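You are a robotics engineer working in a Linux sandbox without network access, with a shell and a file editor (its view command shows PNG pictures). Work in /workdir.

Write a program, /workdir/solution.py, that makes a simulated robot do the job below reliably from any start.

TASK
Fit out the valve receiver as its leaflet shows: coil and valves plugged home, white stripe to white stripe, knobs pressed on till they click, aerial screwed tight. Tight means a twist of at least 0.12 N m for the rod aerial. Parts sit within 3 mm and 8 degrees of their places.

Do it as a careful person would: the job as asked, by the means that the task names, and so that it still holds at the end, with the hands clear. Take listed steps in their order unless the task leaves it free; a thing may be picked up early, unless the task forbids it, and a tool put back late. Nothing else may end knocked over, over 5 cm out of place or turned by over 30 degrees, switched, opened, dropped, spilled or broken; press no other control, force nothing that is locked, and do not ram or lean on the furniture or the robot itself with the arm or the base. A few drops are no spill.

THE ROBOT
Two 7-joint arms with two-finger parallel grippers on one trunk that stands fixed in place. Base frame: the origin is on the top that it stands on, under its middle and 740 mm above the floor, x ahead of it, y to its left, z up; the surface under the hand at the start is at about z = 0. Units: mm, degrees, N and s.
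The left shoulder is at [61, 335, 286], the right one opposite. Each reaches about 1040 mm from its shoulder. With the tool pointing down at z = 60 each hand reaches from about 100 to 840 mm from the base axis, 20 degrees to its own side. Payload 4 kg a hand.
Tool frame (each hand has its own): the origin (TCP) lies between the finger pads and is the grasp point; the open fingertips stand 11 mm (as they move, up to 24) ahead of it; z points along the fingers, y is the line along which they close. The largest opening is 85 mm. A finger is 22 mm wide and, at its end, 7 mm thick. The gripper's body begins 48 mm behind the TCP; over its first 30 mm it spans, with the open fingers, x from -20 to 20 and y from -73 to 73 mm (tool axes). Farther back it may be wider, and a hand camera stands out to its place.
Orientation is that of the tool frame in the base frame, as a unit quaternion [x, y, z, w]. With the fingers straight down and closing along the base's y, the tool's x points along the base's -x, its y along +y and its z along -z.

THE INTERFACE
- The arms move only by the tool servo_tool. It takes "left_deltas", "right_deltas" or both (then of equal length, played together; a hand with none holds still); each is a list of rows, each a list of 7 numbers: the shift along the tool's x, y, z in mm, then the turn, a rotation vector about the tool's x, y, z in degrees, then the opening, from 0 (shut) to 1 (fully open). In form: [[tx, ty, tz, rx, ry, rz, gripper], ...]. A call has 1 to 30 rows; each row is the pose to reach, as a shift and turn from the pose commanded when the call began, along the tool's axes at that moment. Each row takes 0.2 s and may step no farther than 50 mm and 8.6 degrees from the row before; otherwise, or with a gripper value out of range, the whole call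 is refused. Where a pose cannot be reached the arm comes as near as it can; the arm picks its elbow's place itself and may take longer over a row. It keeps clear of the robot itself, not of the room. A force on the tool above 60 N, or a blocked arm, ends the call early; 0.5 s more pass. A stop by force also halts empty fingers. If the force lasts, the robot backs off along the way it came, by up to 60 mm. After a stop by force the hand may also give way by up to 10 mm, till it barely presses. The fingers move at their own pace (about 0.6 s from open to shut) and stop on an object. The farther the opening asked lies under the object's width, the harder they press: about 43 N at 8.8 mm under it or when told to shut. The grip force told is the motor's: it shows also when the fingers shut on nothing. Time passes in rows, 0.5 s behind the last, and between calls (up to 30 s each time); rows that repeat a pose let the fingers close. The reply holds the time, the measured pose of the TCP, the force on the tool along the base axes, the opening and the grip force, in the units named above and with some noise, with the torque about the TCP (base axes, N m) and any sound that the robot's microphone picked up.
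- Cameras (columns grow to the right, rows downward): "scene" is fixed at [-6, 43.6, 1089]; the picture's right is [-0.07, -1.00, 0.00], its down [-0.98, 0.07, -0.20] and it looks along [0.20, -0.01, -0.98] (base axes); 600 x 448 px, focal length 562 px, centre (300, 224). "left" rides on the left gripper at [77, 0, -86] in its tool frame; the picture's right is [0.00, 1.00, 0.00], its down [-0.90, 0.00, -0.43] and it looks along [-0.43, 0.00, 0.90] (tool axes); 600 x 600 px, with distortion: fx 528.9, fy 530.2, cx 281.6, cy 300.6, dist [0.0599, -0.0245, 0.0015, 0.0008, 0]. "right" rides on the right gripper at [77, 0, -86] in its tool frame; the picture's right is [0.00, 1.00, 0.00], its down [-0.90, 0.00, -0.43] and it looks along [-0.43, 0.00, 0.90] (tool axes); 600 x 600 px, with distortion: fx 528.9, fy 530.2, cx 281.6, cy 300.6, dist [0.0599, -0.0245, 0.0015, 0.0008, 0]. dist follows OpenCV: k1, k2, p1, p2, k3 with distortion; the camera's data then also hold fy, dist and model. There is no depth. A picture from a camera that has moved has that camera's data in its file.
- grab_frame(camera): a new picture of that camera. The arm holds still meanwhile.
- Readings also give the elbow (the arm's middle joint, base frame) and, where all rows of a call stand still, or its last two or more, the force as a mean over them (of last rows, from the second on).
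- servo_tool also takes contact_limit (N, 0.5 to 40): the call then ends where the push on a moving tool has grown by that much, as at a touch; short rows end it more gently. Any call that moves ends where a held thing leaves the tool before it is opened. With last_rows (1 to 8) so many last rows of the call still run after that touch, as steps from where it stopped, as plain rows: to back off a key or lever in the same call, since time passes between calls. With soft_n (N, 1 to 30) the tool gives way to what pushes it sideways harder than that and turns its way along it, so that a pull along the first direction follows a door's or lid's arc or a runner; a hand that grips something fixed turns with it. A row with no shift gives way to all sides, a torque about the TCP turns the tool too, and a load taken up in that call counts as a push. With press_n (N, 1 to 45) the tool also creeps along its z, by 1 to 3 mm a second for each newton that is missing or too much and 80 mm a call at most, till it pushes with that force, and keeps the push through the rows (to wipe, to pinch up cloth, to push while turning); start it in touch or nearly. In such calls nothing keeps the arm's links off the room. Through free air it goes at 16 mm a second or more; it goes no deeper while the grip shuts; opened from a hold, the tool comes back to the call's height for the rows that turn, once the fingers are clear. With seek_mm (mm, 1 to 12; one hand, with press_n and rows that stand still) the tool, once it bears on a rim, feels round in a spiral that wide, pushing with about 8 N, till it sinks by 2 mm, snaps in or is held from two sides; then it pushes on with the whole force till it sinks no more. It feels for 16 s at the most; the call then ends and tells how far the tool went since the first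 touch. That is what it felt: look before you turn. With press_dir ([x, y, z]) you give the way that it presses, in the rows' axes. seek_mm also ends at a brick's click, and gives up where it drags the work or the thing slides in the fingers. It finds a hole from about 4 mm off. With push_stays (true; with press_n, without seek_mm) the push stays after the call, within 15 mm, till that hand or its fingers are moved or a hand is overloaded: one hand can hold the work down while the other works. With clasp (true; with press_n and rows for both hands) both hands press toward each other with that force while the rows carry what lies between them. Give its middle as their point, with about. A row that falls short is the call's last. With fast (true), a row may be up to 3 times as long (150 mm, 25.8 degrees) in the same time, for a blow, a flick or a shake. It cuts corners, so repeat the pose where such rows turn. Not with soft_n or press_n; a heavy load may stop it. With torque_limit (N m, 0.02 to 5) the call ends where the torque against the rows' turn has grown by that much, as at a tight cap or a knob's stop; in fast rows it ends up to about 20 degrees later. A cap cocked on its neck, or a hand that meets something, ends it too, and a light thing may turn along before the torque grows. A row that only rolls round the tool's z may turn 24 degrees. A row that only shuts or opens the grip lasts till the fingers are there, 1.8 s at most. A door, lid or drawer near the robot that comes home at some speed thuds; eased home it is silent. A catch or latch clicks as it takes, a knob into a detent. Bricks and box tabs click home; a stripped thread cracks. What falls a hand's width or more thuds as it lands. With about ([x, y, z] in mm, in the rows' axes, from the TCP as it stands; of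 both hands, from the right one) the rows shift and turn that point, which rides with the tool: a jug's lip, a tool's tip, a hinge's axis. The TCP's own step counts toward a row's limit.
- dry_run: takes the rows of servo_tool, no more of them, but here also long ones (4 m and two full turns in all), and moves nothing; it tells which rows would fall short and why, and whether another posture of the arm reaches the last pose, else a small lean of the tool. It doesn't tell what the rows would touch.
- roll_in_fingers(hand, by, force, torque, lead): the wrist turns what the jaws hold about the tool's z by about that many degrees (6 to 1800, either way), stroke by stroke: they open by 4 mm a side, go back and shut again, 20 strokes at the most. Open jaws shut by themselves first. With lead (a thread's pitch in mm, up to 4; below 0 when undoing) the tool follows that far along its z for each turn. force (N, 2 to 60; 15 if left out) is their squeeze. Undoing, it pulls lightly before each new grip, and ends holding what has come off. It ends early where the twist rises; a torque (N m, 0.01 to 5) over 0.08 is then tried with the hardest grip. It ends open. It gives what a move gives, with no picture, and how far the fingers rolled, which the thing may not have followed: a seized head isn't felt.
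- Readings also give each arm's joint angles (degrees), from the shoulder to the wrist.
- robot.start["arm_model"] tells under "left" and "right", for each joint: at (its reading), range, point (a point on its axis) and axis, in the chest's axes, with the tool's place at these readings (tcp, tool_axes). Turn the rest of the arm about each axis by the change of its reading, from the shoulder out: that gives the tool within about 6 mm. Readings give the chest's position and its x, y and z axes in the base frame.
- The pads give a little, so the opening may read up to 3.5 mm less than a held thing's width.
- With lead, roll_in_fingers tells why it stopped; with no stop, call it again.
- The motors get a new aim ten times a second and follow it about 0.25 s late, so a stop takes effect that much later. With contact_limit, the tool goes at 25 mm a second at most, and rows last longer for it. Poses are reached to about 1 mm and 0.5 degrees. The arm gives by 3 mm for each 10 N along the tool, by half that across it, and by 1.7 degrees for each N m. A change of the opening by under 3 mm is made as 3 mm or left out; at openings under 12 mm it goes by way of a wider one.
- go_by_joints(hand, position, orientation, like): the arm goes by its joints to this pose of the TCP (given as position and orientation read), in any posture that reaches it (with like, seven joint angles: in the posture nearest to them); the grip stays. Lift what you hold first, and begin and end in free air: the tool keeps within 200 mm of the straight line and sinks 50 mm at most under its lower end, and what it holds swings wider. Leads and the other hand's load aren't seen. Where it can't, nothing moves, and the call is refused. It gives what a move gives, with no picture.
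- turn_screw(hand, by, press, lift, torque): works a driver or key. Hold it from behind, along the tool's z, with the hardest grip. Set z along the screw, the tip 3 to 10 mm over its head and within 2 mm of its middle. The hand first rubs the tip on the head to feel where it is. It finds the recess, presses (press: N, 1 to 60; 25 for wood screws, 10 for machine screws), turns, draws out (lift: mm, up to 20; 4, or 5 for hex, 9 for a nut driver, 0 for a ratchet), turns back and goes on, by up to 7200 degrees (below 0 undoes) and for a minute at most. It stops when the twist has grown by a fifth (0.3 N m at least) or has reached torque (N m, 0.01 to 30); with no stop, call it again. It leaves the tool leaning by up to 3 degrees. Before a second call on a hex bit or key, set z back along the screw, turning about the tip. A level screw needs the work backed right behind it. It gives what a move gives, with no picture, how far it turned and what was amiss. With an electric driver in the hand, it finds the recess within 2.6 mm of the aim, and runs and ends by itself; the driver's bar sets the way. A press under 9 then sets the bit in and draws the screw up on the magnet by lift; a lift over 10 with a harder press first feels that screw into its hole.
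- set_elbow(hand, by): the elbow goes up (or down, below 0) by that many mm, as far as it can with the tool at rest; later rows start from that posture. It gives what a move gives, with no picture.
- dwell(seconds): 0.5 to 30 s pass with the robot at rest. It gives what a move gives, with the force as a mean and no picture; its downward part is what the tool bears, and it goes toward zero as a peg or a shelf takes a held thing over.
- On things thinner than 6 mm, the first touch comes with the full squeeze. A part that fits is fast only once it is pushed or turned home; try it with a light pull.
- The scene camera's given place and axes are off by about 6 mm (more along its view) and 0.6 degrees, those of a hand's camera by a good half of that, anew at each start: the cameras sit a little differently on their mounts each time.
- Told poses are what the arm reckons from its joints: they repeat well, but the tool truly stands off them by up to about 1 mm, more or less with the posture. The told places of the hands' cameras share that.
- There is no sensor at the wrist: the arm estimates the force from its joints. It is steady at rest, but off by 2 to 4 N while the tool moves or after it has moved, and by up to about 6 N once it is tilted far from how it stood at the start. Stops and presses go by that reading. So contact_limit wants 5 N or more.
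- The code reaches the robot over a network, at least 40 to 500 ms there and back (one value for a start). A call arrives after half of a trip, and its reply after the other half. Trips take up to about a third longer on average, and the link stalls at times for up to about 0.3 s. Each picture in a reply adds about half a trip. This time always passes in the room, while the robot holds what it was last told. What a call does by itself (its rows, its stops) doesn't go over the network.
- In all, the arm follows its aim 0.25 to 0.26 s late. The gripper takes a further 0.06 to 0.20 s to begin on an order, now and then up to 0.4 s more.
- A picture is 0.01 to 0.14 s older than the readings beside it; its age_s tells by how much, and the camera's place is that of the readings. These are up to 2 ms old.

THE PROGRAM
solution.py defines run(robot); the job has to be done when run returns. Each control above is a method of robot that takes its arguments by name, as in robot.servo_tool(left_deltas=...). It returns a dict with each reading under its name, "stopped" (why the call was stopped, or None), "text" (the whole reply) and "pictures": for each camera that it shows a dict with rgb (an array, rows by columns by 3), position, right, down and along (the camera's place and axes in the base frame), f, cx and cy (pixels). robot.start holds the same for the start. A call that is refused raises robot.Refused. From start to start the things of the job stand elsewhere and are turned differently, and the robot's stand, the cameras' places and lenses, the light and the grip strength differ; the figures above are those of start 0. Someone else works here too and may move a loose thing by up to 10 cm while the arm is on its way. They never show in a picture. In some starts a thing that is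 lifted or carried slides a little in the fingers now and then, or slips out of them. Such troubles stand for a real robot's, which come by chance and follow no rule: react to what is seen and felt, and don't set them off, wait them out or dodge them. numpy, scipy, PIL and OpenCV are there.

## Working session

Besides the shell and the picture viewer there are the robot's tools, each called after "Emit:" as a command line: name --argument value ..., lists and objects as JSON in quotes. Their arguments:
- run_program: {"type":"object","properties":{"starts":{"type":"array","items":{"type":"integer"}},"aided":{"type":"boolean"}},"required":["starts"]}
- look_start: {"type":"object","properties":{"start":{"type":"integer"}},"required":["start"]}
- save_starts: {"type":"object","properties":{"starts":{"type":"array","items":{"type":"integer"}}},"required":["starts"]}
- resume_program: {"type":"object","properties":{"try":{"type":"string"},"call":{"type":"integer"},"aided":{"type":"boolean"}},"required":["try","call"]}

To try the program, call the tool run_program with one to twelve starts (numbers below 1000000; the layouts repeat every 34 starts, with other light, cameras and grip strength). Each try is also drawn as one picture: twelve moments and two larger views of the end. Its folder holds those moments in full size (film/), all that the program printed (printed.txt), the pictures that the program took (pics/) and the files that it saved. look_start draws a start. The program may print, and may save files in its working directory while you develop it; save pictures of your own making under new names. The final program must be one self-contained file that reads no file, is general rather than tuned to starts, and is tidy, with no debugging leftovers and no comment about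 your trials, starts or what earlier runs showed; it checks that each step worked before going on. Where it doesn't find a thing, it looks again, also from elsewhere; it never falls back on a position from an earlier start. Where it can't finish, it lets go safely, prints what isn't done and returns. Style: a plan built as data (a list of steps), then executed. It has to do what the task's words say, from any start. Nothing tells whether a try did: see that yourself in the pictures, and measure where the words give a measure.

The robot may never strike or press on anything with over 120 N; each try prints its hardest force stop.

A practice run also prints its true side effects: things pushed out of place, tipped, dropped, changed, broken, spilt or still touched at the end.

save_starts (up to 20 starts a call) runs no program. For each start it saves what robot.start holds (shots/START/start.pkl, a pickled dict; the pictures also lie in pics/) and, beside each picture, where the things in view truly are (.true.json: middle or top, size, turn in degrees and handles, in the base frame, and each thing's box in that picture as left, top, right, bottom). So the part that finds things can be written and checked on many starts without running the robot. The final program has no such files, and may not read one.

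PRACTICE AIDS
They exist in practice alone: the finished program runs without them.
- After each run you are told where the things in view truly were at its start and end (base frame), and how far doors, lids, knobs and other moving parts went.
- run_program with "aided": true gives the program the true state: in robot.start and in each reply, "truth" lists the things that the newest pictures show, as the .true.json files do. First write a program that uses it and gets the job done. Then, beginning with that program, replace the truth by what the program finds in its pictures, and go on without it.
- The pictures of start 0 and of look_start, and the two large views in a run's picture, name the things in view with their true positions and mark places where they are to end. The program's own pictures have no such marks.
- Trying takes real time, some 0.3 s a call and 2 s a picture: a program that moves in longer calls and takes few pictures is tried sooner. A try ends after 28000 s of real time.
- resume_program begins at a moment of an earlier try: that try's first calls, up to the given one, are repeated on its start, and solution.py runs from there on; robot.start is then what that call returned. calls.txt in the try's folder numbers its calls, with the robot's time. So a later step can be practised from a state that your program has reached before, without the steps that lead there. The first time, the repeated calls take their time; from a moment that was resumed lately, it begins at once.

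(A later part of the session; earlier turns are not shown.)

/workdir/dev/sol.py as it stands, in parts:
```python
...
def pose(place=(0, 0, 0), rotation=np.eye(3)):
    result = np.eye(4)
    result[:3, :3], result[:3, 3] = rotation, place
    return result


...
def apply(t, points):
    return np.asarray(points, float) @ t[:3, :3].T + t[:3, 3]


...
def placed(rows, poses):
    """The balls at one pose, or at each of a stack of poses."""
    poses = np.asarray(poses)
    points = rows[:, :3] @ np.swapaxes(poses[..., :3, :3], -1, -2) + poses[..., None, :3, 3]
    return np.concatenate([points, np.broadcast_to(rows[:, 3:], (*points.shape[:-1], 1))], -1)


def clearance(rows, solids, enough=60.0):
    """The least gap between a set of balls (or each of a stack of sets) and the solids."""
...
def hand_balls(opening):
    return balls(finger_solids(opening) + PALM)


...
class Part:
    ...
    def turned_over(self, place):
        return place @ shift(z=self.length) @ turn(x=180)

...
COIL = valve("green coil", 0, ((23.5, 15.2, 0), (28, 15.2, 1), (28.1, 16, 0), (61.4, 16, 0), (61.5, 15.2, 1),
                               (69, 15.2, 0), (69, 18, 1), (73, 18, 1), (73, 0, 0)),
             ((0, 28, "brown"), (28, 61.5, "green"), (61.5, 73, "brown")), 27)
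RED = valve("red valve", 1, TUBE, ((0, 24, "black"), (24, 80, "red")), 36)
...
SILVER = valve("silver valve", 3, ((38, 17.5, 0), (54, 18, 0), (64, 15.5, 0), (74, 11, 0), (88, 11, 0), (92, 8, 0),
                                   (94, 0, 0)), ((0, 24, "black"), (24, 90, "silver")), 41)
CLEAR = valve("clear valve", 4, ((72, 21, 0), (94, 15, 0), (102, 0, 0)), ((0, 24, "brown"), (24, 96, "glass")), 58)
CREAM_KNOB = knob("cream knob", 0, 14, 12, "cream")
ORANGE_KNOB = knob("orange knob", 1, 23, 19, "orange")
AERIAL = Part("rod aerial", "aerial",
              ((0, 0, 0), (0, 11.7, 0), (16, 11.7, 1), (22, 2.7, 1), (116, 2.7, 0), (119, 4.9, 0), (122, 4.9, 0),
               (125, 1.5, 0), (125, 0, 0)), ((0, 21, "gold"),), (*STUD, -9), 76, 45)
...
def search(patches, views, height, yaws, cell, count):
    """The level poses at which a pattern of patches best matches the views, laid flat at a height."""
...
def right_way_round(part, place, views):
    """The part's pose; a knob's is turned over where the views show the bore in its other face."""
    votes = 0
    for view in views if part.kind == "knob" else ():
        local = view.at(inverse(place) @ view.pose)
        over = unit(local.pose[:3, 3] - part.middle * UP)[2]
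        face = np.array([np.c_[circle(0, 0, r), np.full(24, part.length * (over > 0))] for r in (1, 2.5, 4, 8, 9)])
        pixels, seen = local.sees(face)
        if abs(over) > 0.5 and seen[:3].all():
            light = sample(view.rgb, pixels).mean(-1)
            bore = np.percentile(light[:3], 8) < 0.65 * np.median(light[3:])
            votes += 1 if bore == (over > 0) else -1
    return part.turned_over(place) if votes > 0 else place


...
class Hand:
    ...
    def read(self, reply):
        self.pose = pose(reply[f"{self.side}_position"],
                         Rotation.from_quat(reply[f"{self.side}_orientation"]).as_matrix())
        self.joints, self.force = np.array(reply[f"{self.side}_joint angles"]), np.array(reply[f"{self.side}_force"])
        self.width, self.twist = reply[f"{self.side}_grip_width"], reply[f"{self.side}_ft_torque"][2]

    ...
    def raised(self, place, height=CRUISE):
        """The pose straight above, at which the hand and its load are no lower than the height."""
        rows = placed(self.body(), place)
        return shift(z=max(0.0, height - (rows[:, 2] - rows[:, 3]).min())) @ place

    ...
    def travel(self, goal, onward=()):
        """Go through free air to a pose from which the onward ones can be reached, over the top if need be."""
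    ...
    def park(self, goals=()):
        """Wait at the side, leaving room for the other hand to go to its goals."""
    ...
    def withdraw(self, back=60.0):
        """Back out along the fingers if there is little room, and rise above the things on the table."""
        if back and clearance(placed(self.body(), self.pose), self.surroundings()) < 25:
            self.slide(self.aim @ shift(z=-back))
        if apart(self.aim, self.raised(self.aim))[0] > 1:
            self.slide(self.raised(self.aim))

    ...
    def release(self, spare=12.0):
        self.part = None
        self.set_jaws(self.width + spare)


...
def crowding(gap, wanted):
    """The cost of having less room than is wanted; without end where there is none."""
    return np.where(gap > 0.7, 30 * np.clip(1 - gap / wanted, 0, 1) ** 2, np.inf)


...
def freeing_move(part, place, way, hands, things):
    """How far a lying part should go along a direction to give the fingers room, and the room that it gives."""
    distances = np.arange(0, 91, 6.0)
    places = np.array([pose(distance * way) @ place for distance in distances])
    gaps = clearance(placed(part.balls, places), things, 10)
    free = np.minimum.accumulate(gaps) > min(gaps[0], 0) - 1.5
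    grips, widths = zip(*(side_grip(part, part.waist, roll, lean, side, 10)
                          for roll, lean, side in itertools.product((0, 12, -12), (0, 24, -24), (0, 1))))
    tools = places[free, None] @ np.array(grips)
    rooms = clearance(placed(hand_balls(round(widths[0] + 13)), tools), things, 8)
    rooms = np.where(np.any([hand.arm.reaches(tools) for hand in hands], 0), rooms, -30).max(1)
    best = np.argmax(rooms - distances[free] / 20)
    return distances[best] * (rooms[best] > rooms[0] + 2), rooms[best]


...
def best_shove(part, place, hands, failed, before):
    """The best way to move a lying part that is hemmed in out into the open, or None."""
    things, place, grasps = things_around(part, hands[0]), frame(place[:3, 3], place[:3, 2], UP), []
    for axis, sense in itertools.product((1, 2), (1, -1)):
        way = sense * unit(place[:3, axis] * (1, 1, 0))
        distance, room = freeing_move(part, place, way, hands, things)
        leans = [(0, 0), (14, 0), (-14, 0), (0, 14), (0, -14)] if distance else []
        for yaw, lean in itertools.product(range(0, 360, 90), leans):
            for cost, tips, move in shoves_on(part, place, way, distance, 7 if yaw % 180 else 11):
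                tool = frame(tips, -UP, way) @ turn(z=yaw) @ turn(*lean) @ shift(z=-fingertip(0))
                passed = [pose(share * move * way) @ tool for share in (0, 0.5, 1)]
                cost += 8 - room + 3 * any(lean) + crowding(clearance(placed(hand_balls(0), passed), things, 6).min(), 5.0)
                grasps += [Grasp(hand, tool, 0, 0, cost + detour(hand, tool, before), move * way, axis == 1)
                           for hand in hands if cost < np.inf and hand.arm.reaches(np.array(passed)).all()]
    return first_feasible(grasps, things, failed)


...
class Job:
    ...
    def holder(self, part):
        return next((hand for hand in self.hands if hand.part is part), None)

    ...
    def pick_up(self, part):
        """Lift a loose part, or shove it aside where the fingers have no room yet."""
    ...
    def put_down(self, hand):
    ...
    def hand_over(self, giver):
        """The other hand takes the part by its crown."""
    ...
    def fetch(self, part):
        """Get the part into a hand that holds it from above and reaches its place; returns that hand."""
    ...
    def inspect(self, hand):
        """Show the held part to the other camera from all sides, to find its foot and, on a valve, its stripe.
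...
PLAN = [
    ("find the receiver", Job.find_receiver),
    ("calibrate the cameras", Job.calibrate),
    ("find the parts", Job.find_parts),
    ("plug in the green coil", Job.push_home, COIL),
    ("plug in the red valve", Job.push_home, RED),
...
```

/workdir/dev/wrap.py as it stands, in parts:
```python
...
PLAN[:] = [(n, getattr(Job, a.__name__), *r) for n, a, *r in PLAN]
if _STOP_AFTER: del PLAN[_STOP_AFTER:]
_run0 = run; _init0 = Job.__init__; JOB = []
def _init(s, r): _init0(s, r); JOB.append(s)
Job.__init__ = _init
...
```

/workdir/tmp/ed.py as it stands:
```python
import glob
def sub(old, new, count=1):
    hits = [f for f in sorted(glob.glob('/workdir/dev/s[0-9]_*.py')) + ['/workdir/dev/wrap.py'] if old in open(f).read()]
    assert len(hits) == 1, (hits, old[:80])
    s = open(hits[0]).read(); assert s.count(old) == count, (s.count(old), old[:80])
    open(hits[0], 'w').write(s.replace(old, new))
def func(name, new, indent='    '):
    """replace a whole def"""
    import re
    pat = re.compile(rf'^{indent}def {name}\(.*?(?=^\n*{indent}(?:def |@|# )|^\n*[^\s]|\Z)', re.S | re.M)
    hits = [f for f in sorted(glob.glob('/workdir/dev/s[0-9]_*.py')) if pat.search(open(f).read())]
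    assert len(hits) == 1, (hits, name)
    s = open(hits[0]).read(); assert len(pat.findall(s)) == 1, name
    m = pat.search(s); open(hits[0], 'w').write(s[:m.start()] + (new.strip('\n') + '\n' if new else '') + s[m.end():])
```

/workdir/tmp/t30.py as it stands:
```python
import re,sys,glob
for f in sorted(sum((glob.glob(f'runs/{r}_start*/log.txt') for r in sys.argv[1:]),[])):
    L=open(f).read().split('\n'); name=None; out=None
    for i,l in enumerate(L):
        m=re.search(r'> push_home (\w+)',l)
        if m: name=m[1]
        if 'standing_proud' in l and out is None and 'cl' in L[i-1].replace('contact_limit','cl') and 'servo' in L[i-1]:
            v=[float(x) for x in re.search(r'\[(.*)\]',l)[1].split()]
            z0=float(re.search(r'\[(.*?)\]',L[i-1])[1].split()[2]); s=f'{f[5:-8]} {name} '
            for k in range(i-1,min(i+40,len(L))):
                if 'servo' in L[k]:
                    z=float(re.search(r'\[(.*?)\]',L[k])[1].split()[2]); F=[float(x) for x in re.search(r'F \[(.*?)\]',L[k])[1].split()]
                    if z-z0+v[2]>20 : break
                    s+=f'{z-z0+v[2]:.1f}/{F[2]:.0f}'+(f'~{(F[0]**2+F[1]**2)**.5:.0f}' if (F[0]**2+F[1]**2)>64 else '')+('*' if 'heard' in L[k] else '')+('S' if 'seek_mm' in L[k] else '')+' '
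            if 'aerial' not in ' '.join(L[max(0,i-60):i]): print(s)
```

```bash
cd /workdir && for s in 13 17 9 10; do echo == $s; awk '/> push_home silver/{f=1} /> push_home clear/{f=0} f' runs/025_start$s/log.txt | grep "check_hold\|inspect [lr].* \[\|check_slip\|TROUBLE\|put_down" | sed -E 's/ +/ /g; s/\[ /[/g' | cut -c1-90; done
```

```text
== 13
 509.8 check_hold left 0.54 [10.6 0.2 19.5] [-100. -0.8 0.1]
 518.8 check_hold left 0.55 [10.6 -0.3 21.6] [-100. -0. -2.8]
 552.3 inspect right [0.4 -0.4 63.3] [0.5 0.3 -100. ]
 560.9 check_slip right [1. 50.5 49.1]
 562.2 TROUBLE the silver valve has shifted in the right hand
 586.9 inspect right [0.1 -3.4 62.4] [-0.1 5.4 -99.9]
 608.4 check_slip right [1.4 52.2 55.3]
 609.7 TROUBLE the silver valve has shifted in the right hand
 635.5 inspect right [-0.3 -3.6 58.8] [-1.3 9. -99.6]
 657.0 TROUBLE the silver valve has shifted in the right hand
 682.3 TROUBLE the stripe of the silver valve does not show
 682.3 > put_down right
 768.9 inspect left [2.5 3. 62.6] [-1.3 -4.1 -99.9]
 777.2 check_slip left [11.9 45.7 54.9]
 778.5 check_slip left [12.1 47.2 54.9]
 798.9 check_hold left 0.59 [4.6 4.5 53.8] [-4.6 -8.1 -99.6]
 800.7 TROUBLE the silver valve does not go into its place
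 835.8 inspect left [3.9 5. 54.7] [-1.3 -7.3 -99.7]
 844.1 check_slip left [1.8 52.3 57.3]
 845.4 check_slip left [1. 55. 57.3]
== 17
 665.5 check_hold left 0.52 [15.2 -0.3 14.7] [-98.6 -0.4 -16.5]
 675.4 check_hold left 0.50 [13.9 -0.4 15.7] [-98.4 -0.9 -17.8]
 716.8 inspect right [-0.5 -0.1 64. ] [1.2 -0.8 -100. ]
 738.2 check_slip right [1.1 49.4 56.4]
 740.5 TROUBLE the silver valve has shifted in the right hand
 771.0 inspect right [-0.7 0.1 64.1] [1.9 -0.8 -100. ]
 792.3 TROUBLE the silver valve has shifted in the right hand
 822.4 inspect right [-0.3 4.6 62.5] [1.6 -6.3 -99.8]
 843.8 check_slip right [1.8 51.5 59.2]
 846.2 TROUBLE the silver valve has shifted in the right hand
 876.5 inspect right [1.1 4.2 57.8] [-1.2 -7.2 -99.7]
 897.6 check_slip right [5.2 54.8 61. ]
 899.9 check_slip right [5.4 54.6 61. ]
== 9
 459.3 check_hold left 0.60 [11.6 0.1 12. ] [-100. 0.9 1.7]
 468.1 check_hold left 0.53 [10.8 -0.7 13.6] [-100. 1. -0.2]
 504.3 inspect right [0.5 0.3 63.8] [0.3 -0.6 -100. ]
 514.3 TROUBLE the silver valve has shifted in the right hand
 542.2 inspect right [0.3 0.6 64.5] [-0.1 -1.2 -100. ]
 557.7 check_slip right [0.2 50.7 50.3]
 559.3 check_slip right [0.6 50.1 50.3]
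== 10
 464.1 check_hold left 0.55 [11.9 -0. 17.8] [-100. 2. -0.7]
 476.2 check_hold left 0.54 [10.8 -0.4 20. ] [-100. 1.3 -2.4]
 510.8 inspect right [0.8 -0.2 63.9] [-0.6 -0.1 -100. ]
 523.5 check_slip right [0.9 50.8 58.6]
 525.1 check_slip right [0.5 56.6 58.6]
 545.5 check_hold right 0.56 [-1.8 -1.9 62.5] [-0.1 2.8 -100. ]
 573.9 TROUBLE the silver valve does not go home
 623.3 inspect right [0.5 -0.4 64.3] [0.3 -0. -100. ]
 642.0 check_slip right [1.1 54.4 55.6]
 643.6 check_slip right [0.5 61.3 55.6]
```

```bash
cd /workdir/tmp && cat > e42.py <<'E'
from ed import *
sub('((0, 24, "black"), (24, 90, "silver")), 41)','((0, 24, "black"), (24, 90, "silver")), 75)')
sub("0.65 * np.median(light[3:])","0.7 * np.median(light[3:])")
sub("tools), things, 8)\n    rooms","tools), things, 12)\n    rooms")
sub("cost += 8 - room + 3 * any(lean) + crowding(clearance(placed(hand_balls(0), passed), things, 6).min(), 5.0)",
    "gap = clearance(placed(hand_balls(0), passed), things, 6).min()\n                cost += 0.7 * (12 - room) + 3 * any(lean) + crowding(gap, 5.0)")
sub("if _STOP_AFTER: del PLAN[_STOP_AFTER:]\n","if _STOP_AFTER: del PLAN[_STOP_AFTER:]\n#EXP\n")
E
python e42.py; cd ..; cat > dev/exp.py <<'E'
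import os as _os, re as _re
_m = _re.search(r'start(\d+)', _os.getcwd()); _S = int(_m[1]) if _m else globals().get('_FORCE_S', -1)
def x_creep(job, part):
    hand = job.fetch(part)
    for _ in range(2):
        job.inspect(hand); hand.other.park(); hand.park()
def x_flip(job, part):
    global right_way_round
    hand = job.fetch(part); keep = right_way_round
    right_way_round = lambda part, place, views: place
    try:
        hand.hold = part.turned_over(hand.hold); job.hand_over(hand); hand.withdraw(0); job.put_down(hand.other)
    finally: right_way_round = keep
    del job.scene.loose[part]
def x_drop(job, part, where=None):
    while job.holder(part) is None: job.pick_up(part)
    hand = job.holder(part)
    if where is not None:
        hand.other.park(); p = where(job.scene); hand.travel(hand.raised(pose(np.r_[p[:2], 100] - apply(hand.pose, (0, 0, 0)) * (1, 1, 1)) @ hand.pose, p[2]))
    hand.release(30); hand.withdraw(0); job.left.robot.dwell(seconds=2)
def _plan(*steps): PLAN[3:] = [('x', *s) for s in steps]
P = Job.push_home
E
cat > tmp/exp1.py <<'E'
if _S in (13, 17, 9, 10): _plan((x_creep, SILVER), (P, SILVER))
if _S == 4: _plan((x_flip, CREAM_KNOB), (P, CREAM_KNOB), (x_flip, ORANGE_KNOB), (P, ORANGE_KNOB))
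if _S == 5: _plan((x_drop, AERIAL), (Job.screw_on, AERIAL))
if _S == 29: _plan((P, COIL), (P, CLEAR))
if _S == 30: _plan((P, RED))
if _S == 8: _plan((x_drop, COIL), (P, COIL), (x_drop, CLEAR), (P, CLEAR), (x_drop, SILVER), (P, SILVER))
if _S < 0: del PLAN[1:]
E
cat > dev/mk.py <<'E'
import glob,sys
src=''.join(open(f).read() for f in sorted(glob.glob('/workdir/dev/s[0-9]_*.py')))
open('/workdir/dev/sol.py','w').write(src)
mode=sys.argv[1] if len(sys.argv)>1 else ''
wrap=open('/workdir/dev/wrap.py').read()
if len(sys.argv)>2: wrap=wrap.replace('#EXP\n',open('/workdir/dev/exp.py').read()+open(sys.argv[2]).read())
dev=src+wrap
open('/workdir/dev/soldev.py','w').write(dev)
if mode=='dev': open('/workdir/solution.py','w').write(dev)
if mode=='final': open('/workdir/solution.py','w').write(src)
E
python dev/mk.py dev tmp/exp1.py && python -c "import solution" && ls runs/025_start13 | head
```

```text
calls.txt
film
film.png
log.txt
pics
printed.txt
rec.pkl
solution.py
```

```bash
cd /workdir && echo "if _S < 0: _bi.print(_os.getcwd(), _os.listdir('.'))" >> tmp/exp1.py && python dev/mk.py dev tmp/exp1.py
```

```text
(no output)
```

Emit:
run_program --starts '[5]'

```text
start 5: the program ran to its end; ended at 477 s after 133 calls; force stops 0; side effects: none; picture: runs/026_start5/film.png
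truly, at the start (base frame, mm): receiver cabinet middle [234.0, -64.0, 49.0], turned -95.0 degrees; green coil middle [250.0, -344.0, 25.0], turned -103.0 degrees; red valve middle [193.0, 283.0, 24.0], turned 125.0 degrees; gold valve middle [434.0, -314.0, 24.0], turned 129.0 degrees; silver valve middle [435.0, 20.0, 26.0], turned -97.0 degrees; clear valve middle [376.0, 286.0, 28.0], turned 73.0 degrees; small cream knob middle [277.0, 281.0, 19.0], turned 132.0 degrees; large orange knob middle [341.0, -349.0, 19.0], turned 49.0 degrees; rod aerial middle [231.0, -281.0, 88.0], turned 90.0 degrees; valve receiver leaflet middle [599.0, -45.0, 133.0], turned -90.0 degrees; beige work board middle [311.0, -36.0, 17.0], turned -90.0 degrees
truly, at the end (base frame, mm): receiver cabinet middle [233.0, -64.0, 49.0], turned -96.0 degrees; green coil middle [249.0, -346.0, 25.0], turned -105.0 degrees; red valve middle [194.0, 281.0, 24.0], turned 126.0 degrees; gold valve middle [433.0, -314.0, 24.0], turned 131.0 degrees; clear valve middle [376.0, 286.0, 28.0], turned 73.0 degrees; small cream knob middle [277.0, 281.0, 19.0], turned 131.0 degrees; large orange knob middle [341.0, -349.0, 19.0], turned 48.0 degrees; rod aerial middle [182.0, -183.0, 142.0], turned 134.0 degrees; beige work board middle [311.0, -36.0, 17.0], turned -90.0 degrees
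[477] The receiver is fitted out.
cpu 35 t 477
```

Emit:
run_program --starts '[13,17,9,10,4,29,30,8]'

```text
start 13: the program ran to its end; ended at 600 s after 240 calls; force stops 0; side effects: none; picture: runs/027_start13/film.png
truly, at the start (base frame, mm): receiver cabinet middle [289.0, -41.0, 49.0], turned -4.0 degrees; green coil middle [442.0, -295.0, 25.0], turned 2.0 degrees; red valve middle [195.0, 163.0, 24.0], turned -113.0 degrees; gold valve middle [350.0, -326.0, 24.0], turned 95.0 degrees; silver valve middle [307.0, 163.0, 26.0], turned -68.0 degrees; clear valve middle [260.0, 288.0, 28.0], turned -2.0 degrees; small cream knob middle [277.0, 333.0, 19.0], turned -166.0 degrees; large orange knob middle [236.0, -414.0, 19.0], turned -31.0 degrees; rod aerial middle [231.0, -281.0, 88.0], turned 90.0 degrees; valve receiver leaflet middle [587.0, -50.0, 133.0], turned -90.0 degrees; beige work board middle [311.0, -36.0, 17.0], turned -90.0 degrees
truly, at the end (base frame, mm): receiver cabinet middle [289.0, -41.0, 49.0], turned -4.0 degrees; green coil middle [442.0, -295.0, 25.0], turned 2.0 degrees; red valve middle [196.0, 164.0, 24.0], turned -113.0 degrees; gold valve middle [350.0, -326.0, 24.0], turned 96.0 degrees; silver valve middle [354.0, -12.0, 129.0], turned -4.0 degrees; clear valve middle [260.0, 288.0, 28.0], turned -2.0 degrees; small cream knob middle [277.0, 333.0, 19.0], turned -166.0 degrees; large orange knob middle [236.0, -414.0, 19.0], turned -31.0 degrees; rod aerial middle [231.0, -281.0, 88.0], turned 90.0 degrees; beige work board middle [311.0, -36.0, 17.0], turned -90.0 degrees; valve receiver leaflet middle [587.0, -50.0, 133.0], turned -90.0 degrees; folded yellow t-shirt middle [67.0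, -655.0, 31.0], turned -89.0 degrees; folded yellow t-shirt middle [70.0, -651.0, 10.0], turned -91.0 degrees
[270] Trouble: the silver valve has shifted in the right hand.
[305] Trouble: the silver valve slipped out of the right hand.
[442] Trouble: the silver valve has shifted in the left hand.
[486] Trouble: the silver valve has shifted in the left hand.
[600] The receiver is fitted out.
cpu 68 t 600

start 17: the program ran to its end; ended at 623 s after 213 calls; force stops 0; side effects: none; picture: runs/027_start17/film.png
truly, at the start (base frame, mm): receiver cabinet middle [321.0, 14.0, 49.0], turned -90.0 degrees; green coil middle [417.0, -124.0, 25.0], turned -176.0 degrees; red valve middle [139.0, 58.0, 24.0], turned 70.0 degrees; gold valve middle [440.0, 26.0, 24.0], turned 15.0 degrees; silver valve middle [437.0, 314.0, 26.0], turned 22.0 degrees; clear valve middle [390.0, 403.0, 25.0], turned 47.0 degrees; small cream knob middle [440.0, 155.0, 19.0], turned -53.0 degrees; large orange knob middle [322.0, -330.0, 19.0], turned -2.0 degrees; rod aerial middle [231.0, -231.0, 88.0], turned 90.0 degrees; valve receiver leaflet middle [592.0, 46.0, 133.0], turned -89.0 degrees; beige work board middle [311.0, 14.0, 17.0], turned -90.0 degrees
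truly, at the end (base frame, mm): receiver cabinet middle [321.0, 14.0, 49.0], turned -90.0 degrees; green coil middle [417.0, -124.0, 25.0], turned -176.0 degrees; red valve middle [139.0, 58.0, 24.0], turned 70.0 degrees; gold valve middle [440.0, 26.0, 24.0], turned 16.0 degrees; silver valve middle [355.0, -48.0, 129.0], turned -90.0 degrees; clear valve middle [390.0, 403.0, 25.0], turned 47.0 degrees; large orange knob middle [322.0, -330.0, 19.0], turned -2.0 degrees; rod aerial middle [231.0, -231.0, 88.0], turned 90.0 degrees; beige work board middle [311.0, 14.0, 17.0], turned -90.0 degrees; valve receiver leaflet middle [592.0, 46.0, 133.0], turned -89.0 degrees; folded yellow t-shirt middle [67.0, -605.0, 31.0], turned -89.0 degrees; folded yellow t-shirt middle [70.0, -601.0, 10.0], turned -91.0 degrees
[152] Trouble: the silver valve slipped out of the left hand.
[376] Trouble: the silver valve slipped out of the right hand.
[441] Trouble: the silver valve slipped out of the right hand.
[623] The receiver is fitted out.
cpu 79 t 623

start 9: the program ran to its end; ended at 306 s after 108 calls; force stops 0; side effects: none; picture: runs/027_start9/film.png
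truly, at the start (base frame, mm): receiver cabinet middle [360.0, -87.0, 49.0], turned 93.0 degrees; green coil middle [303.0, -443.0, 25.0], turned -176.0 degrees; red valve middle [208.0, 5.0, 24.0], turned 145.0 degrees; gold valve middle [356.0, -331.0, 61.0], turned -90.0 degrees; silver valve middle [491.0, 208.0, 26.0], turned 15.0 degrees; clear valve middle [361.0, 159.0, 70.0], turned -90.0 degrees; small cream knob middle [390.0, 261.0, 19.0], turned -142.0 degrees; large orange knob middle [385.0, -380.0, 19.0], turned 73.0 degrees; rod aerial middle [281.0, -331.0, 88.0], turned 90.0 degrees; valve receiver leaflet middle [640.0, -93.0, 133.0], turned -89.0 degrees; beige work board middle [361.0, -86.0, 17.0], turned -90.0 degrees
truly, at the end (base frame, mm): receiver cabinet middle [360.0, -87.0, 49.0], turned 93.0 degrees; green coil middle [303.0, -443.0, 25.0], turned -176.0 degrees; red valve middle [208.0, 5.0, 24.0], turned 145.0 degrees; gold valve middle [356.0, -331.0, 61.0], turned -90.0 degrees; silver valve middle [323.0, -26.0, 129.0], turned 93.0 degrees; clear valve middle [361.0, 159.0, 70.0], turned -90.0 degrees; small cream knob middle [390.0, 261.0, 19.0], turned -142.0 degrees; large orange knob middle [385.0, -379.0, 19.0], turned 73.0 degrees; rod aerial middle [281.0, -331.0, 88.0], turned 90.0 degrees; beige work board middle [361.0, -86.0, 17.0], turned -90.0 degrees; valve receiver leaflet middle [640.0, -93.0, 133.0], turned -89.0 degrees
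[306] The receiver is fitted out.
cpu 32 t 306

start 10: the program ran to its end; ended at 561 s after 244 calls; force stops 0; side effects: none; picture: runs/027_start10/film.png
truly, at the start (base frame, mm): receiver cabinet middle [296.0, -108.0, 49.0], turned 134.0 degrees; green coil middle [407.0, -288.0, 25.0], turned -23.0 degrees; red valve middle [205.0, 168.0, 24.0], turned 21.0 degrees; gold valve middle [420.0, -472.0, 24.0], turned 25.0 degrees; silver valve middle [472.0, 166.0, 26.0], turned -127.0 degrees; clear valve middle [404.0, 192.0, 28.0], turned 143.0 degrees; small cream knob middle [339.0, 239.0, 19.0], turned 126.0 degrees; large orange knob middle [296.0, -507.0, 19.0], turned -98.0 degrees; rod aerial middle [281.0, -381.0, 88.0], turned 90.0 degrees; valve receiver leaflet middle [639.0, -216.0, 133.0], turned -90.0 degrees; beige work board middle [361.0, -136.0, 17.0], turned -90.0 degrees
truly, at the end (base frame, mm): receiver cabinet middle [296.0, -107.0, 49.0], turned 134.0 degrees; green coil middle [406.0, -288.0, 25.0], turned -24.0 degrees; red valve middle [207.0, 169.0, 24.0], turned 21.0 degrees; gold valve middle [422.0, -471.0, 24.0], turned 25.0 degrees; silver valve middle [229.0, -85.0, 130.0], turned 134.0 degrees; clear valve middle [404.0, 193.0, 28.0], turned 143.0 degrees; small cream knob middle [339.0, 240.0, 19.0], turned 126.0 degrees; large orange knob middle [296.0, -507.0, 19.0], turned -98.0 degrees; rod aerial middle [281.0, -381.0, 88.0], turned 90.0 degrees; beige work board middle [361.0, -135.0, 17.0], turned -90.0 degrees
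[335] Trouble: the silver valve does not go home.
[462] Trouble: the silver valve does not go home.
[561] The receiver is fitted out.
cpu 42 t 561

start 4: the program ran to its end; ended at 586 s after 252 calls; force stops 0; side effects: none; picture: runs/027_start4/film.png
truly, at the start (base frame, mm): receiver cabinet middle [328.0, -68.0, 49.0], turned -93.0 degrees; green coil middle [442.0, -110.0, 25.0], turned 3.0 degrees; red valve middle [206.0, 26.0, 24.0], turned -160.0 degrees; gold valve middle [230.0, -374.0, 24.0], turned 89.0 degrees; silver valve middle [455.0, 211.0, 26.0], turned 45.0 degrees; clear valve middle [331.0, 300.0, 26.0], turned 28.0 degrees; small cream knob middle [416.0, 266.0, 19.0], turned -67.0 degrees; large orange knob middle [393.0, -395.0, 19.0], turned 22.0 degrees; rod aerial middle [224.0, -307.0, 88.0], turned 87.0 degrees; valve receiver leaflet middle [639.0, -85.0, 133.0], turned -87.0 degrees; beige work board middle [318.0, -68.0, 17.0], turned -93.0 degrees
truly, at the end (base frame, mm): receiver cabinet middle [328.0, -69.0, 49.0], turned -93.0 degrees; green coil middle [443.0, -110.0, 25.0], turned 2.0 degrees; red valve middle [205.0, 25.0, 24.0], turned -160.0 degrees; gold valve middle [230.0, -373.0, 24.0], turned 90.0 degrees; small cream knob middle [298.0, 33.0, 86.0], turned -34.0 degrees; large orange knob middle [291.0, -96.0, 86.0], turned 143.0 degrees; rod aerial middle [224.0, -308.0, 88.0], turned 87.0 degrees; beige work board middle [318.0, -68.0, 17.0], turned -93.0 degrees; valve receiver leaflet middle [639.0, -85.0, 133.0], turned -87.0 degrees; folded yellow t-shirt middle [117.0, -705.0, 31.0], turned -89.0 degrees; folded yellow t-shirt middle [120.0, -701.0, 10.0], turned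 -91.0 degrees
[174] Trouble: the right arm finds no free way.
[586] The receiver is fitted out.
cpu 77 t 586

start 29: the program ran to its end; ended at 421 s after 175 calls; force stops 0; side effects: none; picture: runs/027_start29/film.png
truly, at the start (base frame, mm): receiver cabinet middle [415.0, -4.0, 49.0], turned -95.0 degrees; green coil middle [286.0, -389.0, 24.0], turned -172.0 degrees; red valve middle [225.0, 57.0, 24.0], turned -138.0 degrees; gold valve middle [409.0, -344.0, 24.0], turned 14.0 degrees; silver valve middle [474.0, 327.0, 26.0], turned -128.0 degrees; clear valve middle [393.0, 182.0, 28.0], turned -96.0 degrees; small cream knob middle [363.0, 316.0, 19.0], turned 52.0 degrees; large orange knob middle [476.0, -313.0, 19.0], turned 121.0 degrees; rod aerial middle [270.0, -249.0, 88.0], turned 89.0 degrees; beige work board middle [353.0, -5.0, 17.0], turned -91.0 degrees; valve receiver leaflet middle [637.0, 0.0, 133.0], turned -90.0 degrees
truly, at the end (base frame, mm): receiver cabinet middle [415.0, -4.0, 49.0], turned -95.0 degrees; green coil middle [461.0, 117.0, 119.0], turned -95.0 degrees; red valve middle [224.0, 56.0, 24.0], turned -136.0 degrees; gold valve middle [407.0, -344.0, 24.0], turned -3.0 degrees; silver valve middle [474.0, 328.0, 26.0], turned -128.0 degrees; clear valve middle [437.0, -131.0, 133.0], turned -95.0 degrees; small cream knob middle [363.0, 316.0, 19.0], turned 52.0 degrees; large orange knob middle [476.0, -313.0, 19.0], turned 121.0 degrees; rod aerial middle [270.0, -249.0, 88.0], turned 89.0 degrees; beige work board middle [353.0, -5.0, 17.0], turned -91.0 degrees; valve receiver leaflet middle [637.0, 0.0, 133.0], turned -90.0 degrees
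[421] The receiver is fitted out.
cpu 65 t 421

start 30: the program ran to its end; ended at 313 s after 121 calls; force stops 0; side effects: none; picture: runs/027_start30/film.png
truly, at the start (base frame, mm): receiver cabinet middle [317.0, -173.0, 49.0], turned 15.0 degrees; green coil middle [299.0, -415.0, 25.0], turned 173.0 degrees; red valve middle [258.0, 267.0, 24.0], turned -18.0 degrees; gold valve middle [485.0, -375.0, 24.0], turned 116.0 degrees; silver valve middle [283.0, 244.0, 26.0], turned 153.0 degrees; clear valve middle [423.0, 252.0, 28.0], turned 137.0 degrees; small cream knob middle [463.0, 12.0, 19.0], turned 90.0 degrees; large orange knob middle [419.0, -440.0, 19.0], turned 45.0 degrees; rod aerial middle [271.0, -328.0, 88.0], turned 92.0 degrees; valve receiver leaflet middle [643.0, -104.0, 133.0], turned -91.0 degrees; beige work board middle [344.0, -81.0, 17.0], turned -88.0 degrees
truly, at the end (base frame, mm): receiver cabinet middle [317.0, -173.0, 49.0], turned 15.0 degrees; green coil middle [298.0, -415.0, 25.0], turned 172.0 degrees; red valve middle [248.0, -157.0, 124.0], turned 15.0 degrees; gold valve middle [485.0, -374.0, 24.0], turned 117.0 degrees; silver valve middle [283.0, 244.0, 26.0], turned 153.0 degrees; clear valve middle [423.0, 252.0, 28.0], turned 137.0 degrees; small cream knob middle [463.0, 12.0, 19.0], turned 90.0 degrees; large orange knob middle [419.0, -440.0, 19.0], turned 45.0 degrees; rod aerial middle [271.0, -328.0, 88.0], turned 92.0 degrees; beige work board middle [344.0, -81.0, 17.0], turned -88.0 degrees; valve receiver leaflet middle [643.0, -104.0, 133.0], turned -91.0 degrees
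[313] The receiver is fitted out.
cpu 54 t 313

start 8: the program ran to its end; ended at 652 s after 290 calls; force stops 0; side effects: none; picture: runs/027_start8/film.png
truly, at the start (base frame, mm): receiver cabinet middle [306.0, 18.0, 46.0], turned -168.0 degrees; green coil middle [555.0, -350.0, 22.0], turned -96.0 degrees; red valve middle [243.0, 238.0, 24.0], turned -127.0 degrees; gold valve middle [486.0, -277.0, 24.0], turned 25.0 degrees; silver valve middle [482.0, -146.0, 26.0], turned -63.0 degrees; clear valve middle [495.0, 156.0, 28.0], turned 20.0 degrees; small cream knob middle [318.0, 292.0, 19.0], turned -36.0 degrees; large orange knob middle [324.0, -439.0, 19.0], turned -96.0 degrees; rod aerial middle [281.0, -331.0, 88.0], turned 90.0 degrees; valve receiver leaflet middle [643.0, -86.0, 133.0], turned -91.0 degrees; beige work board middle [361.0, -86.0, 17.0], turned -90.0 degrees
truly, at the end (base frame, mm): receiver cabinet middle [306.0, 18.0, 46.0], turned -168.0 degrees; green coil middle [433.0, 11.0, 119.0], turned -168.0 degrees; red valve middle [242.0, 236.0, 24.0], turned -126.0 degrees; gold valve middle [487.0, -276.0, 24.0], turned 25.0 degrees; silver valve middle [252.0, -28.0, 126.0], turned -168.0 degrees; clear valve middle [191.0, -40.0, 129.0], turned -168.0 degrees; small cream knob middle [318.0, 292.0, 19.0], turned -36.0 degrees; large orange knob middle [324.0, -439.0, 19.0], turned -96.0 degrees; rod aerial middle [281.0, -331.0, 88.0], turned 90.0 degrees; beige work board middle [361.0, -86.0, 17.0], turned -90.0 degrees; valve receiver leaflet middle [645.0, -86.0, 133.0], turned -91.0 degrees; folded yellow t-shirt middle [117.0, -705.0, 31.0], turned -89.0 degrees; folded yellow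 t-shirt middle [120.0, -701.0, 10.0], turned -91.0 degrees
[652] The receiver is fitted out.
cpu 71 t 652
```

```bash
cd /workdir && for s in 13 17 9 10 8; do echo == $s; cat runs/027_start$s/log.txt | awk '/silver valve$/{f=1} f' | grep "check_hold\|inspect [lr].* \[\|check_slip\|TROUBLE\|put_down\|press_down.*proud" | sed -E 's/ +/ /g; s/\[ /[/g' | cut -c1-90; done; python tmp/t30.py 027 | cut -c1-200; tmp/L 027 10 290 336 | grep -v "pic \|cabinet"
```

```text
== 13
 133.8 check_hold left [10.9 0.3 18.9] [-100. -0.8 0. ]
 143.2 check_hold left [10.5 -0.7 20.6] [-100. 0.5 -3.1]
 178.2 inspect right [-1.4 0.4 100.7] [3.5 -0.8 -99.9]
 219.2 inspect right [-1.5 0.4 100.5] [3. -0.7 -100. ]
 261.7 inspect right [-2. 0.4 104.7] [3.3 -0.5 -99.9]
 270.2 TROUBLE the silver valve has shifted in the right hand
 297.1 inspect right [-1.8 0.3 104.8] [3. -0.5 -100. ]
 304.8 TROUBLE the silver valve slipped out of the right hand
 388.0 check_hold right [10.8 -0.3 15.5] [-100. 2.2 1.9]
 399.0 check_hold right [10.9 0. 16.3] [-100. 2.3 -1.5]
 432.5 inspect left [0.2 -0.5 97.2] [0.9 0.7 -100. ]
 442.0 TROUBLE the silver valve has shifted in the left hand
 476.7 inspect left [1.6 0.4 98.3] [-0.8 -0.4 -100. ]
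 486.5 TROUBLE the silver valve has shifted in the left hand
 487.8 > put_down left
 570.8 inspect left [1.1 0.4 101.2] [-2.1 -0.6 -100. ]
 579.1 check_slip left [1.1 49.6 50.7]
 580.5 check_slip left [1.2 54.8 50.7]
== 17
 152.5 TROUBLE the silver valve slipped out of the left hand
 256.4 check_hold left [11.1 -0.1 14. ] [-100. 0. 0.1]
 266.9 check_hold left [9.3 -1.1 15.5] [-100. 0.8 -2.9]
 309.9 inspect right [0.3 -0.2 99.4] [-0.6 0.5 -100. ]
 357.6 inspect right [0.2 -0.4 99.2] [-0.5 0.2 -100. ]
 375.9 TROUBLE the silver valve slipped out of the right hand
 440.8 TROUBLE the silver valve slipped out of the right hand
 512.8 check_hold right [10.1 0.1 15.4] [-100. 1.5 -2.6]
 531.6 check_hold right [9.7 0.2 14.1] [-99.9 0.9 4.9]
 574.6 inspect left [1.1 -1. 97.2] [0.7 1.3 -100. ]
 592.9 check_slip left [1.1 49.7 44.1]
 595.4 check_slip left [0.5 51.3 44.1]
== 9
 138.6 check_hold left [11. -0.3 13.1] [-100. -0. 1.2]
 147.7 check_hold left [10.4 -0.6 14.8] [-100. 1. -0.9]
 184.3 inspect right [1. 0.7 98.6] [-0.7 -1.3 -100. ]
 227.8 inspect right [0.9 0.7 98.6] [-0.6 -1. -100. ]
 271.0 inspect right [0.7 0.6 98.8] [-0.3 -0.7 -100. ]
 281.8 check_slip right [0.4 57. 58.8]
 283.4 check_slip right [1.1 53.6 58.8]
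== 10
 136.2 check_hold left [11.8 0.3 18.1] [-100. -0.1 0.5]
 148.6 check_hold left [11.5 -0.4 19.7] [-100. -0.4 -2.5]
 184.3 inspect right [0.5 0.2 97.7] [1.2 0.1 -100. ]
 227.3 inspect right [0.6 0.3 97.8] [1. -0.2 -100. ]
 270.2 inspect right [0.6 0. 97.8] [1.1 -0.2 -100. ]
 283.9 check_slip right [2.1 50.1 57. ]
 285.5 check_slip right [0.5 50. 57. ]
 307.6 check_hold right [-3.5 -3.2 101. ] [4.5 4.4 -99.8]
 335.2 TROUBLE the silver valve does not go home
 387.9 inspect right [0.4 0.2 98.3] [-0.1 -0.2 -100. ]
 407.6 check_slip right [0.6 51.7 56.7]
 409.1 check_slip right [0.5 58.3 56.7]
 431.4 check_hold right [-1.1 3.1 99.7] [-0.8 -3.3 -99.9]
 462.1 TROUBLE the silver valve does not go home
 514.4 inspect right [0.7 0. 99. ] [-0.6 -0.3 -100. ]
 534.1 check_slip right [1.1 52.2 54.6]
 535.6 check_slip right [1.2 56.2 54.6]
== 8
 571.3 check_hold right [11.9 -0.2 12.8] [-100. 0.7 0. ]
 581.1 check_hold right [11.9 0.7 13.3] [-100. -1. -1.3]
 616.6 inspect left [0.7 -0.3 98.4] [-1.3 0.6 -100. ]
 629.1 check_slip left [1.9 58.9 54.9]
 630.6 check_slip left [2.1 54.6 54.9]
027_start10 silver 6.2/-0 4.5/4 2.7/9 2.6/11 2.6/14 3.6/2 2.7/12 2.8/21 2.5/30 2.3/37 2.5/37 2.4/39 3.0/3 4.0/-1 
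027_start10 silver 5.6/-1 4.5/6 3.1/8 2.5/11 2.4/14 3.3/4 2.0/10 1.8/19 1.4/29 1.2/36 1.1/37 1.1/39 1.8/2 0.7/1 
027_start10 silver 4.8/-1 2.3/6 1.9/11 1.7/14 2.0/5 1.6/14 -1.2/17 -2.0/27 -2.0/36 -2.1/39* -1.9/7 -1.2/-1 
027_start13 silver 10.3/4 10.2/8 8.6/9 6.4/9 6.4/12 6.4/7 5.9/13 0.8/10 -2.8/11* -2.8/6 -2.9/2 
027_start17 silver 7.2/1 7.2/9 7.2/11 7.1/12 7.2/4 7.2/11 5.7/15 0.7/12* 0.7/4 -0.2/1 
027_start29 green 9.1/0 8.7/7 8.1/9 7.7/12 7.7/3 4.7/7~13S 4.7/14~11 4.5/21~10 4.4/25~8 -1.0/24* -0.9/8~10 -1.0/-2 
027_start29 clear 10.2/0 9.5/5 7.6/3 5.9/7 5.5/11 5.4/11 4.7/12 4.7/-0 4.7/8 4.2/14 -0.3/16* -0.3/1 -1.5/-2 
027_start30 red 4.8/2 4.0/8 2.5/10 2.1/12 2.9/6 1.4/12 -2.1/14* -1.3/5 -0.9/-0 
027_start8 green 5.9/0 5.5/8 5.4/10 5.1/11 4.8/13 4.8/2 4.8/10 4.2/16 3.1/21 -0.7/21* -0.7/2 -1.9/-0 
027_start8 clear 5.5/1 5.3/8 4.4/11 4.2/12 4.3/4 4.3/11 -0.1/12* -0.1/2 -1.2/1 
027_start8 silver 4.9/-0 4.9/8 4.5/9 4.5/11 4.1/13 4.1/2 4.1/8 0.2/8* 0.2/1 -1.0/-1 
027_start9 silver 9.8/2 9.1/8 6.3/6 6.1/9 5.8/11 5.2/12 5.1/3 5.1/10 3.7/15 -0.0/16* -0.0/2 -2.2/-0 
 291.3 #96 servo r [228.7 -88.2 193.1] J [42 8 -14 122 2 50 26] F [0.7 -0.4 -0.5] w 23.2 36.7 tz 0.04 {'cl': 6.0} STOP
 291.3 standing_proud right [-0.1 -0.2 6.2 -0. -0.1 -0.]
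 292.8 #97 servo r [227.9 -88.1 191.4] J [42 8 -14 122 2 50 26] F [-1.5 -0.4 4.1] w 23.2 36.9 tz 0.04 
 294.1 #98 servo r [227.5 -87.9 189.6] J [41 8 -14 123 1 49 27] F [-3. 0.1 8.6] w 23.2 36.6 tz 0.1 
 295.4 #99 servo r [227.4 -87.7 189.5] J [42 8 -14 123 1 49 27] F [-2.8 -0.9 11.1] w 23.2 36.9 tz 0.13 
 296.4 #100 servo r [227.4 -87.5 189.5] J [42 8 -14 123 1 49 27] F [-3.2 -1.4 13.7] w 23.2 36.6 tz 0.11 
 297.7 #101 servo r [227.8 -87.3 190.5] J [42 8 -14 123 1 49 27] F [-1.4 1.1 2.4] w 23.2 36.7 tz 0.12 
 297.7 standing_proud right [1.6 0.2 3.6 0.2 -0.3 -0.]
 297.7 standing_proud right [1.6 0.2 3.6 0.2 -0.3 -0.]
 297.7 standing_proud right [1.6 0.2 3.6 0.2 -0.3 -0.]
 299.2 #102 servo r [227.5 -87.6 189.6] J [42 8 -14 123 1 49 27] F [-3.2 -0.2 11.7] w 23.2 37.2 tz 0.03 
 300.7 #103 servo r [227.8 -86.8 189.7] J [42 8 -14 123 1 49 27] F [-4. -0.5 20.9] w 23.6 36.7 tz 0.02 
 302.1 #104 servo r [228.5 -85.7 189.4] J [42 8 -14 123 1 49 27] F [-4.8 -1.4 30.3] w 23.6 36.8 tz 0.02 
 303.6 #105 servo r [228.6 -85.2 189.2] J [42 8 -14 123 2 48 26] F [-3.7 -2.5 37.2] w 23.6 36.9 tz 0.04 
 304.7 #106 servo r [228.7 -85.1 189.4] J [42 8 -14 123 2 48 26] F [-3.3 -1.4 36.8] w 23.6 36.7 tz 0.03 
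 305.8 #107 servo r [228.5 -84.8 189.3] J [42 8 -14 123 2 48 26] F [-2.2 -2.2 39.] w 23.6 36.4 tz 0.05 
 307.6 #108 servo r [229.1 -87.4 189.9] J [42 8 -14 123 2 49 27] F [-0.4 2.9 2.6] w 23.6 36.5 tz 0.02 
 307.6 check_hold right [-3.5 -3.2 101.] [4.5 4.4 -99.8]
 307.6 standing_proud right [0.5 3.9 -0.2 3. -1.1 -0.]
 310.0 #110 servo r [229.2 -87.3 190.9] J [42 8 -14 123 2 49 26] F [0.1 1.1 -1.1] w 36.0 0.1 tz 0.0 
 311.5 #111 servo r [228. -87.9 218.2] J [41 5 -14 120 1 55 27] F [-0.5 0.7 -1.2] w 36.0 0.0 tz -0.08 
 311.5 > press_down right silver valve
 312.6 #112 servo r [228. -88.1 243.4] J [41 3 -14 116 0 60 28] F [1.3 0.3 -1.2] w 36.0 0.1 tz 0.03 
 314.1 #113 servo r [228. -88. 243.3] J [41 3 -14 116 0 60 28] F [1.3 0.3 -1.1] w 0.0 29.0 tz 0.02 
 316.2 #114 go_by r [228.5 -85.9 257.1] J [42 2 -14 114 0 63 3] F [0.3 1.3 -1.4] w 0.0 29.8 tz -0.01 
 317.3 #115 servo r [228.6 -87. 226.2] J [42 5 -14 118 1 58 3] F [0.4 -0.5 -0.5] w 0.0 30.0 tz 0.11 
 320.3 #116 servo r [228.7 -86.1 210.7] J [42 6 -14 120 2 54 2] F [1.2 -2.1 1.8] w 0.0 26.9 tz -0.06 {'cl': 6.0} STOP
 321.7 #117 servo r [228.8 -86. 210.9] J [42 6 -14 120 2 54 2] F [-0.2 -2. 0.8] w 0.0 26.8 tz -0.03 {'cl': 6.0} STOP
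 323.2 #118 servo r [229.1 -85.8 209.7] J [42 6 -14 120 2 54 2] F [-0.6 -2.2 7.4] w 0.0 27.1 tz -0.03 
 324.6 #119 servo r [229.7 -85.1 209.6] J [42 6 -14 120 2 53 2] F [0.2 -3.1 16.8] w 0.0 26.5 tz -0.03 
 326.1 #120 servo r [230.4 -83.9 209.4] J [42 6 -14 120 2 53 1] F [-1.5 -3.9 26.3] w 0.0 27.2 tz -0.02 
 327.6 #121 servo r [230.8 -83.4 209.1] J [42 6 -14 120 2 53 1] F [-1.8 -3.4 35.5] w 0.0 27.1 tz -0.03 
 329.1 #122 servo r [231.3 -82.9 209.] J [42 6 -14 120 2 53 1] F [-1.3 -3. 41.7] w 0.0 27.3 tz -0.07 
 330.6 #123 servo r [231.9 -81.9 208.8] J [42 6 -14 120 2 52 1] F [-1.6 -3.7 48.4] w 0.0 26.5 tz -0.1 
 331.6 #124 servo r [232. -81.7 208.7] J [42 6 -14 121 2 52 1] F [-1. -2.3 50.2] w 0.0 27.0 tz -0.11 
 333.7 #125 servo r [228.9 -85.9 209.5] J [42 6 -14 120 2 54 2] F [-1. -1.5 7.1] w 0.0 26.9 tz 0.03 
 335.2 #126 servo r [228.2 -87.1 236.4] J [41 4 -14 117 1 59 3] F [1. 0.3 -1.4] w 0.0 29.8 tz -0.12 
 335.2 TROUBLE the silver valve does not go home
 335.2 PRINT Trouble: the silver valve does not go home.
 335.2 > recover 
```

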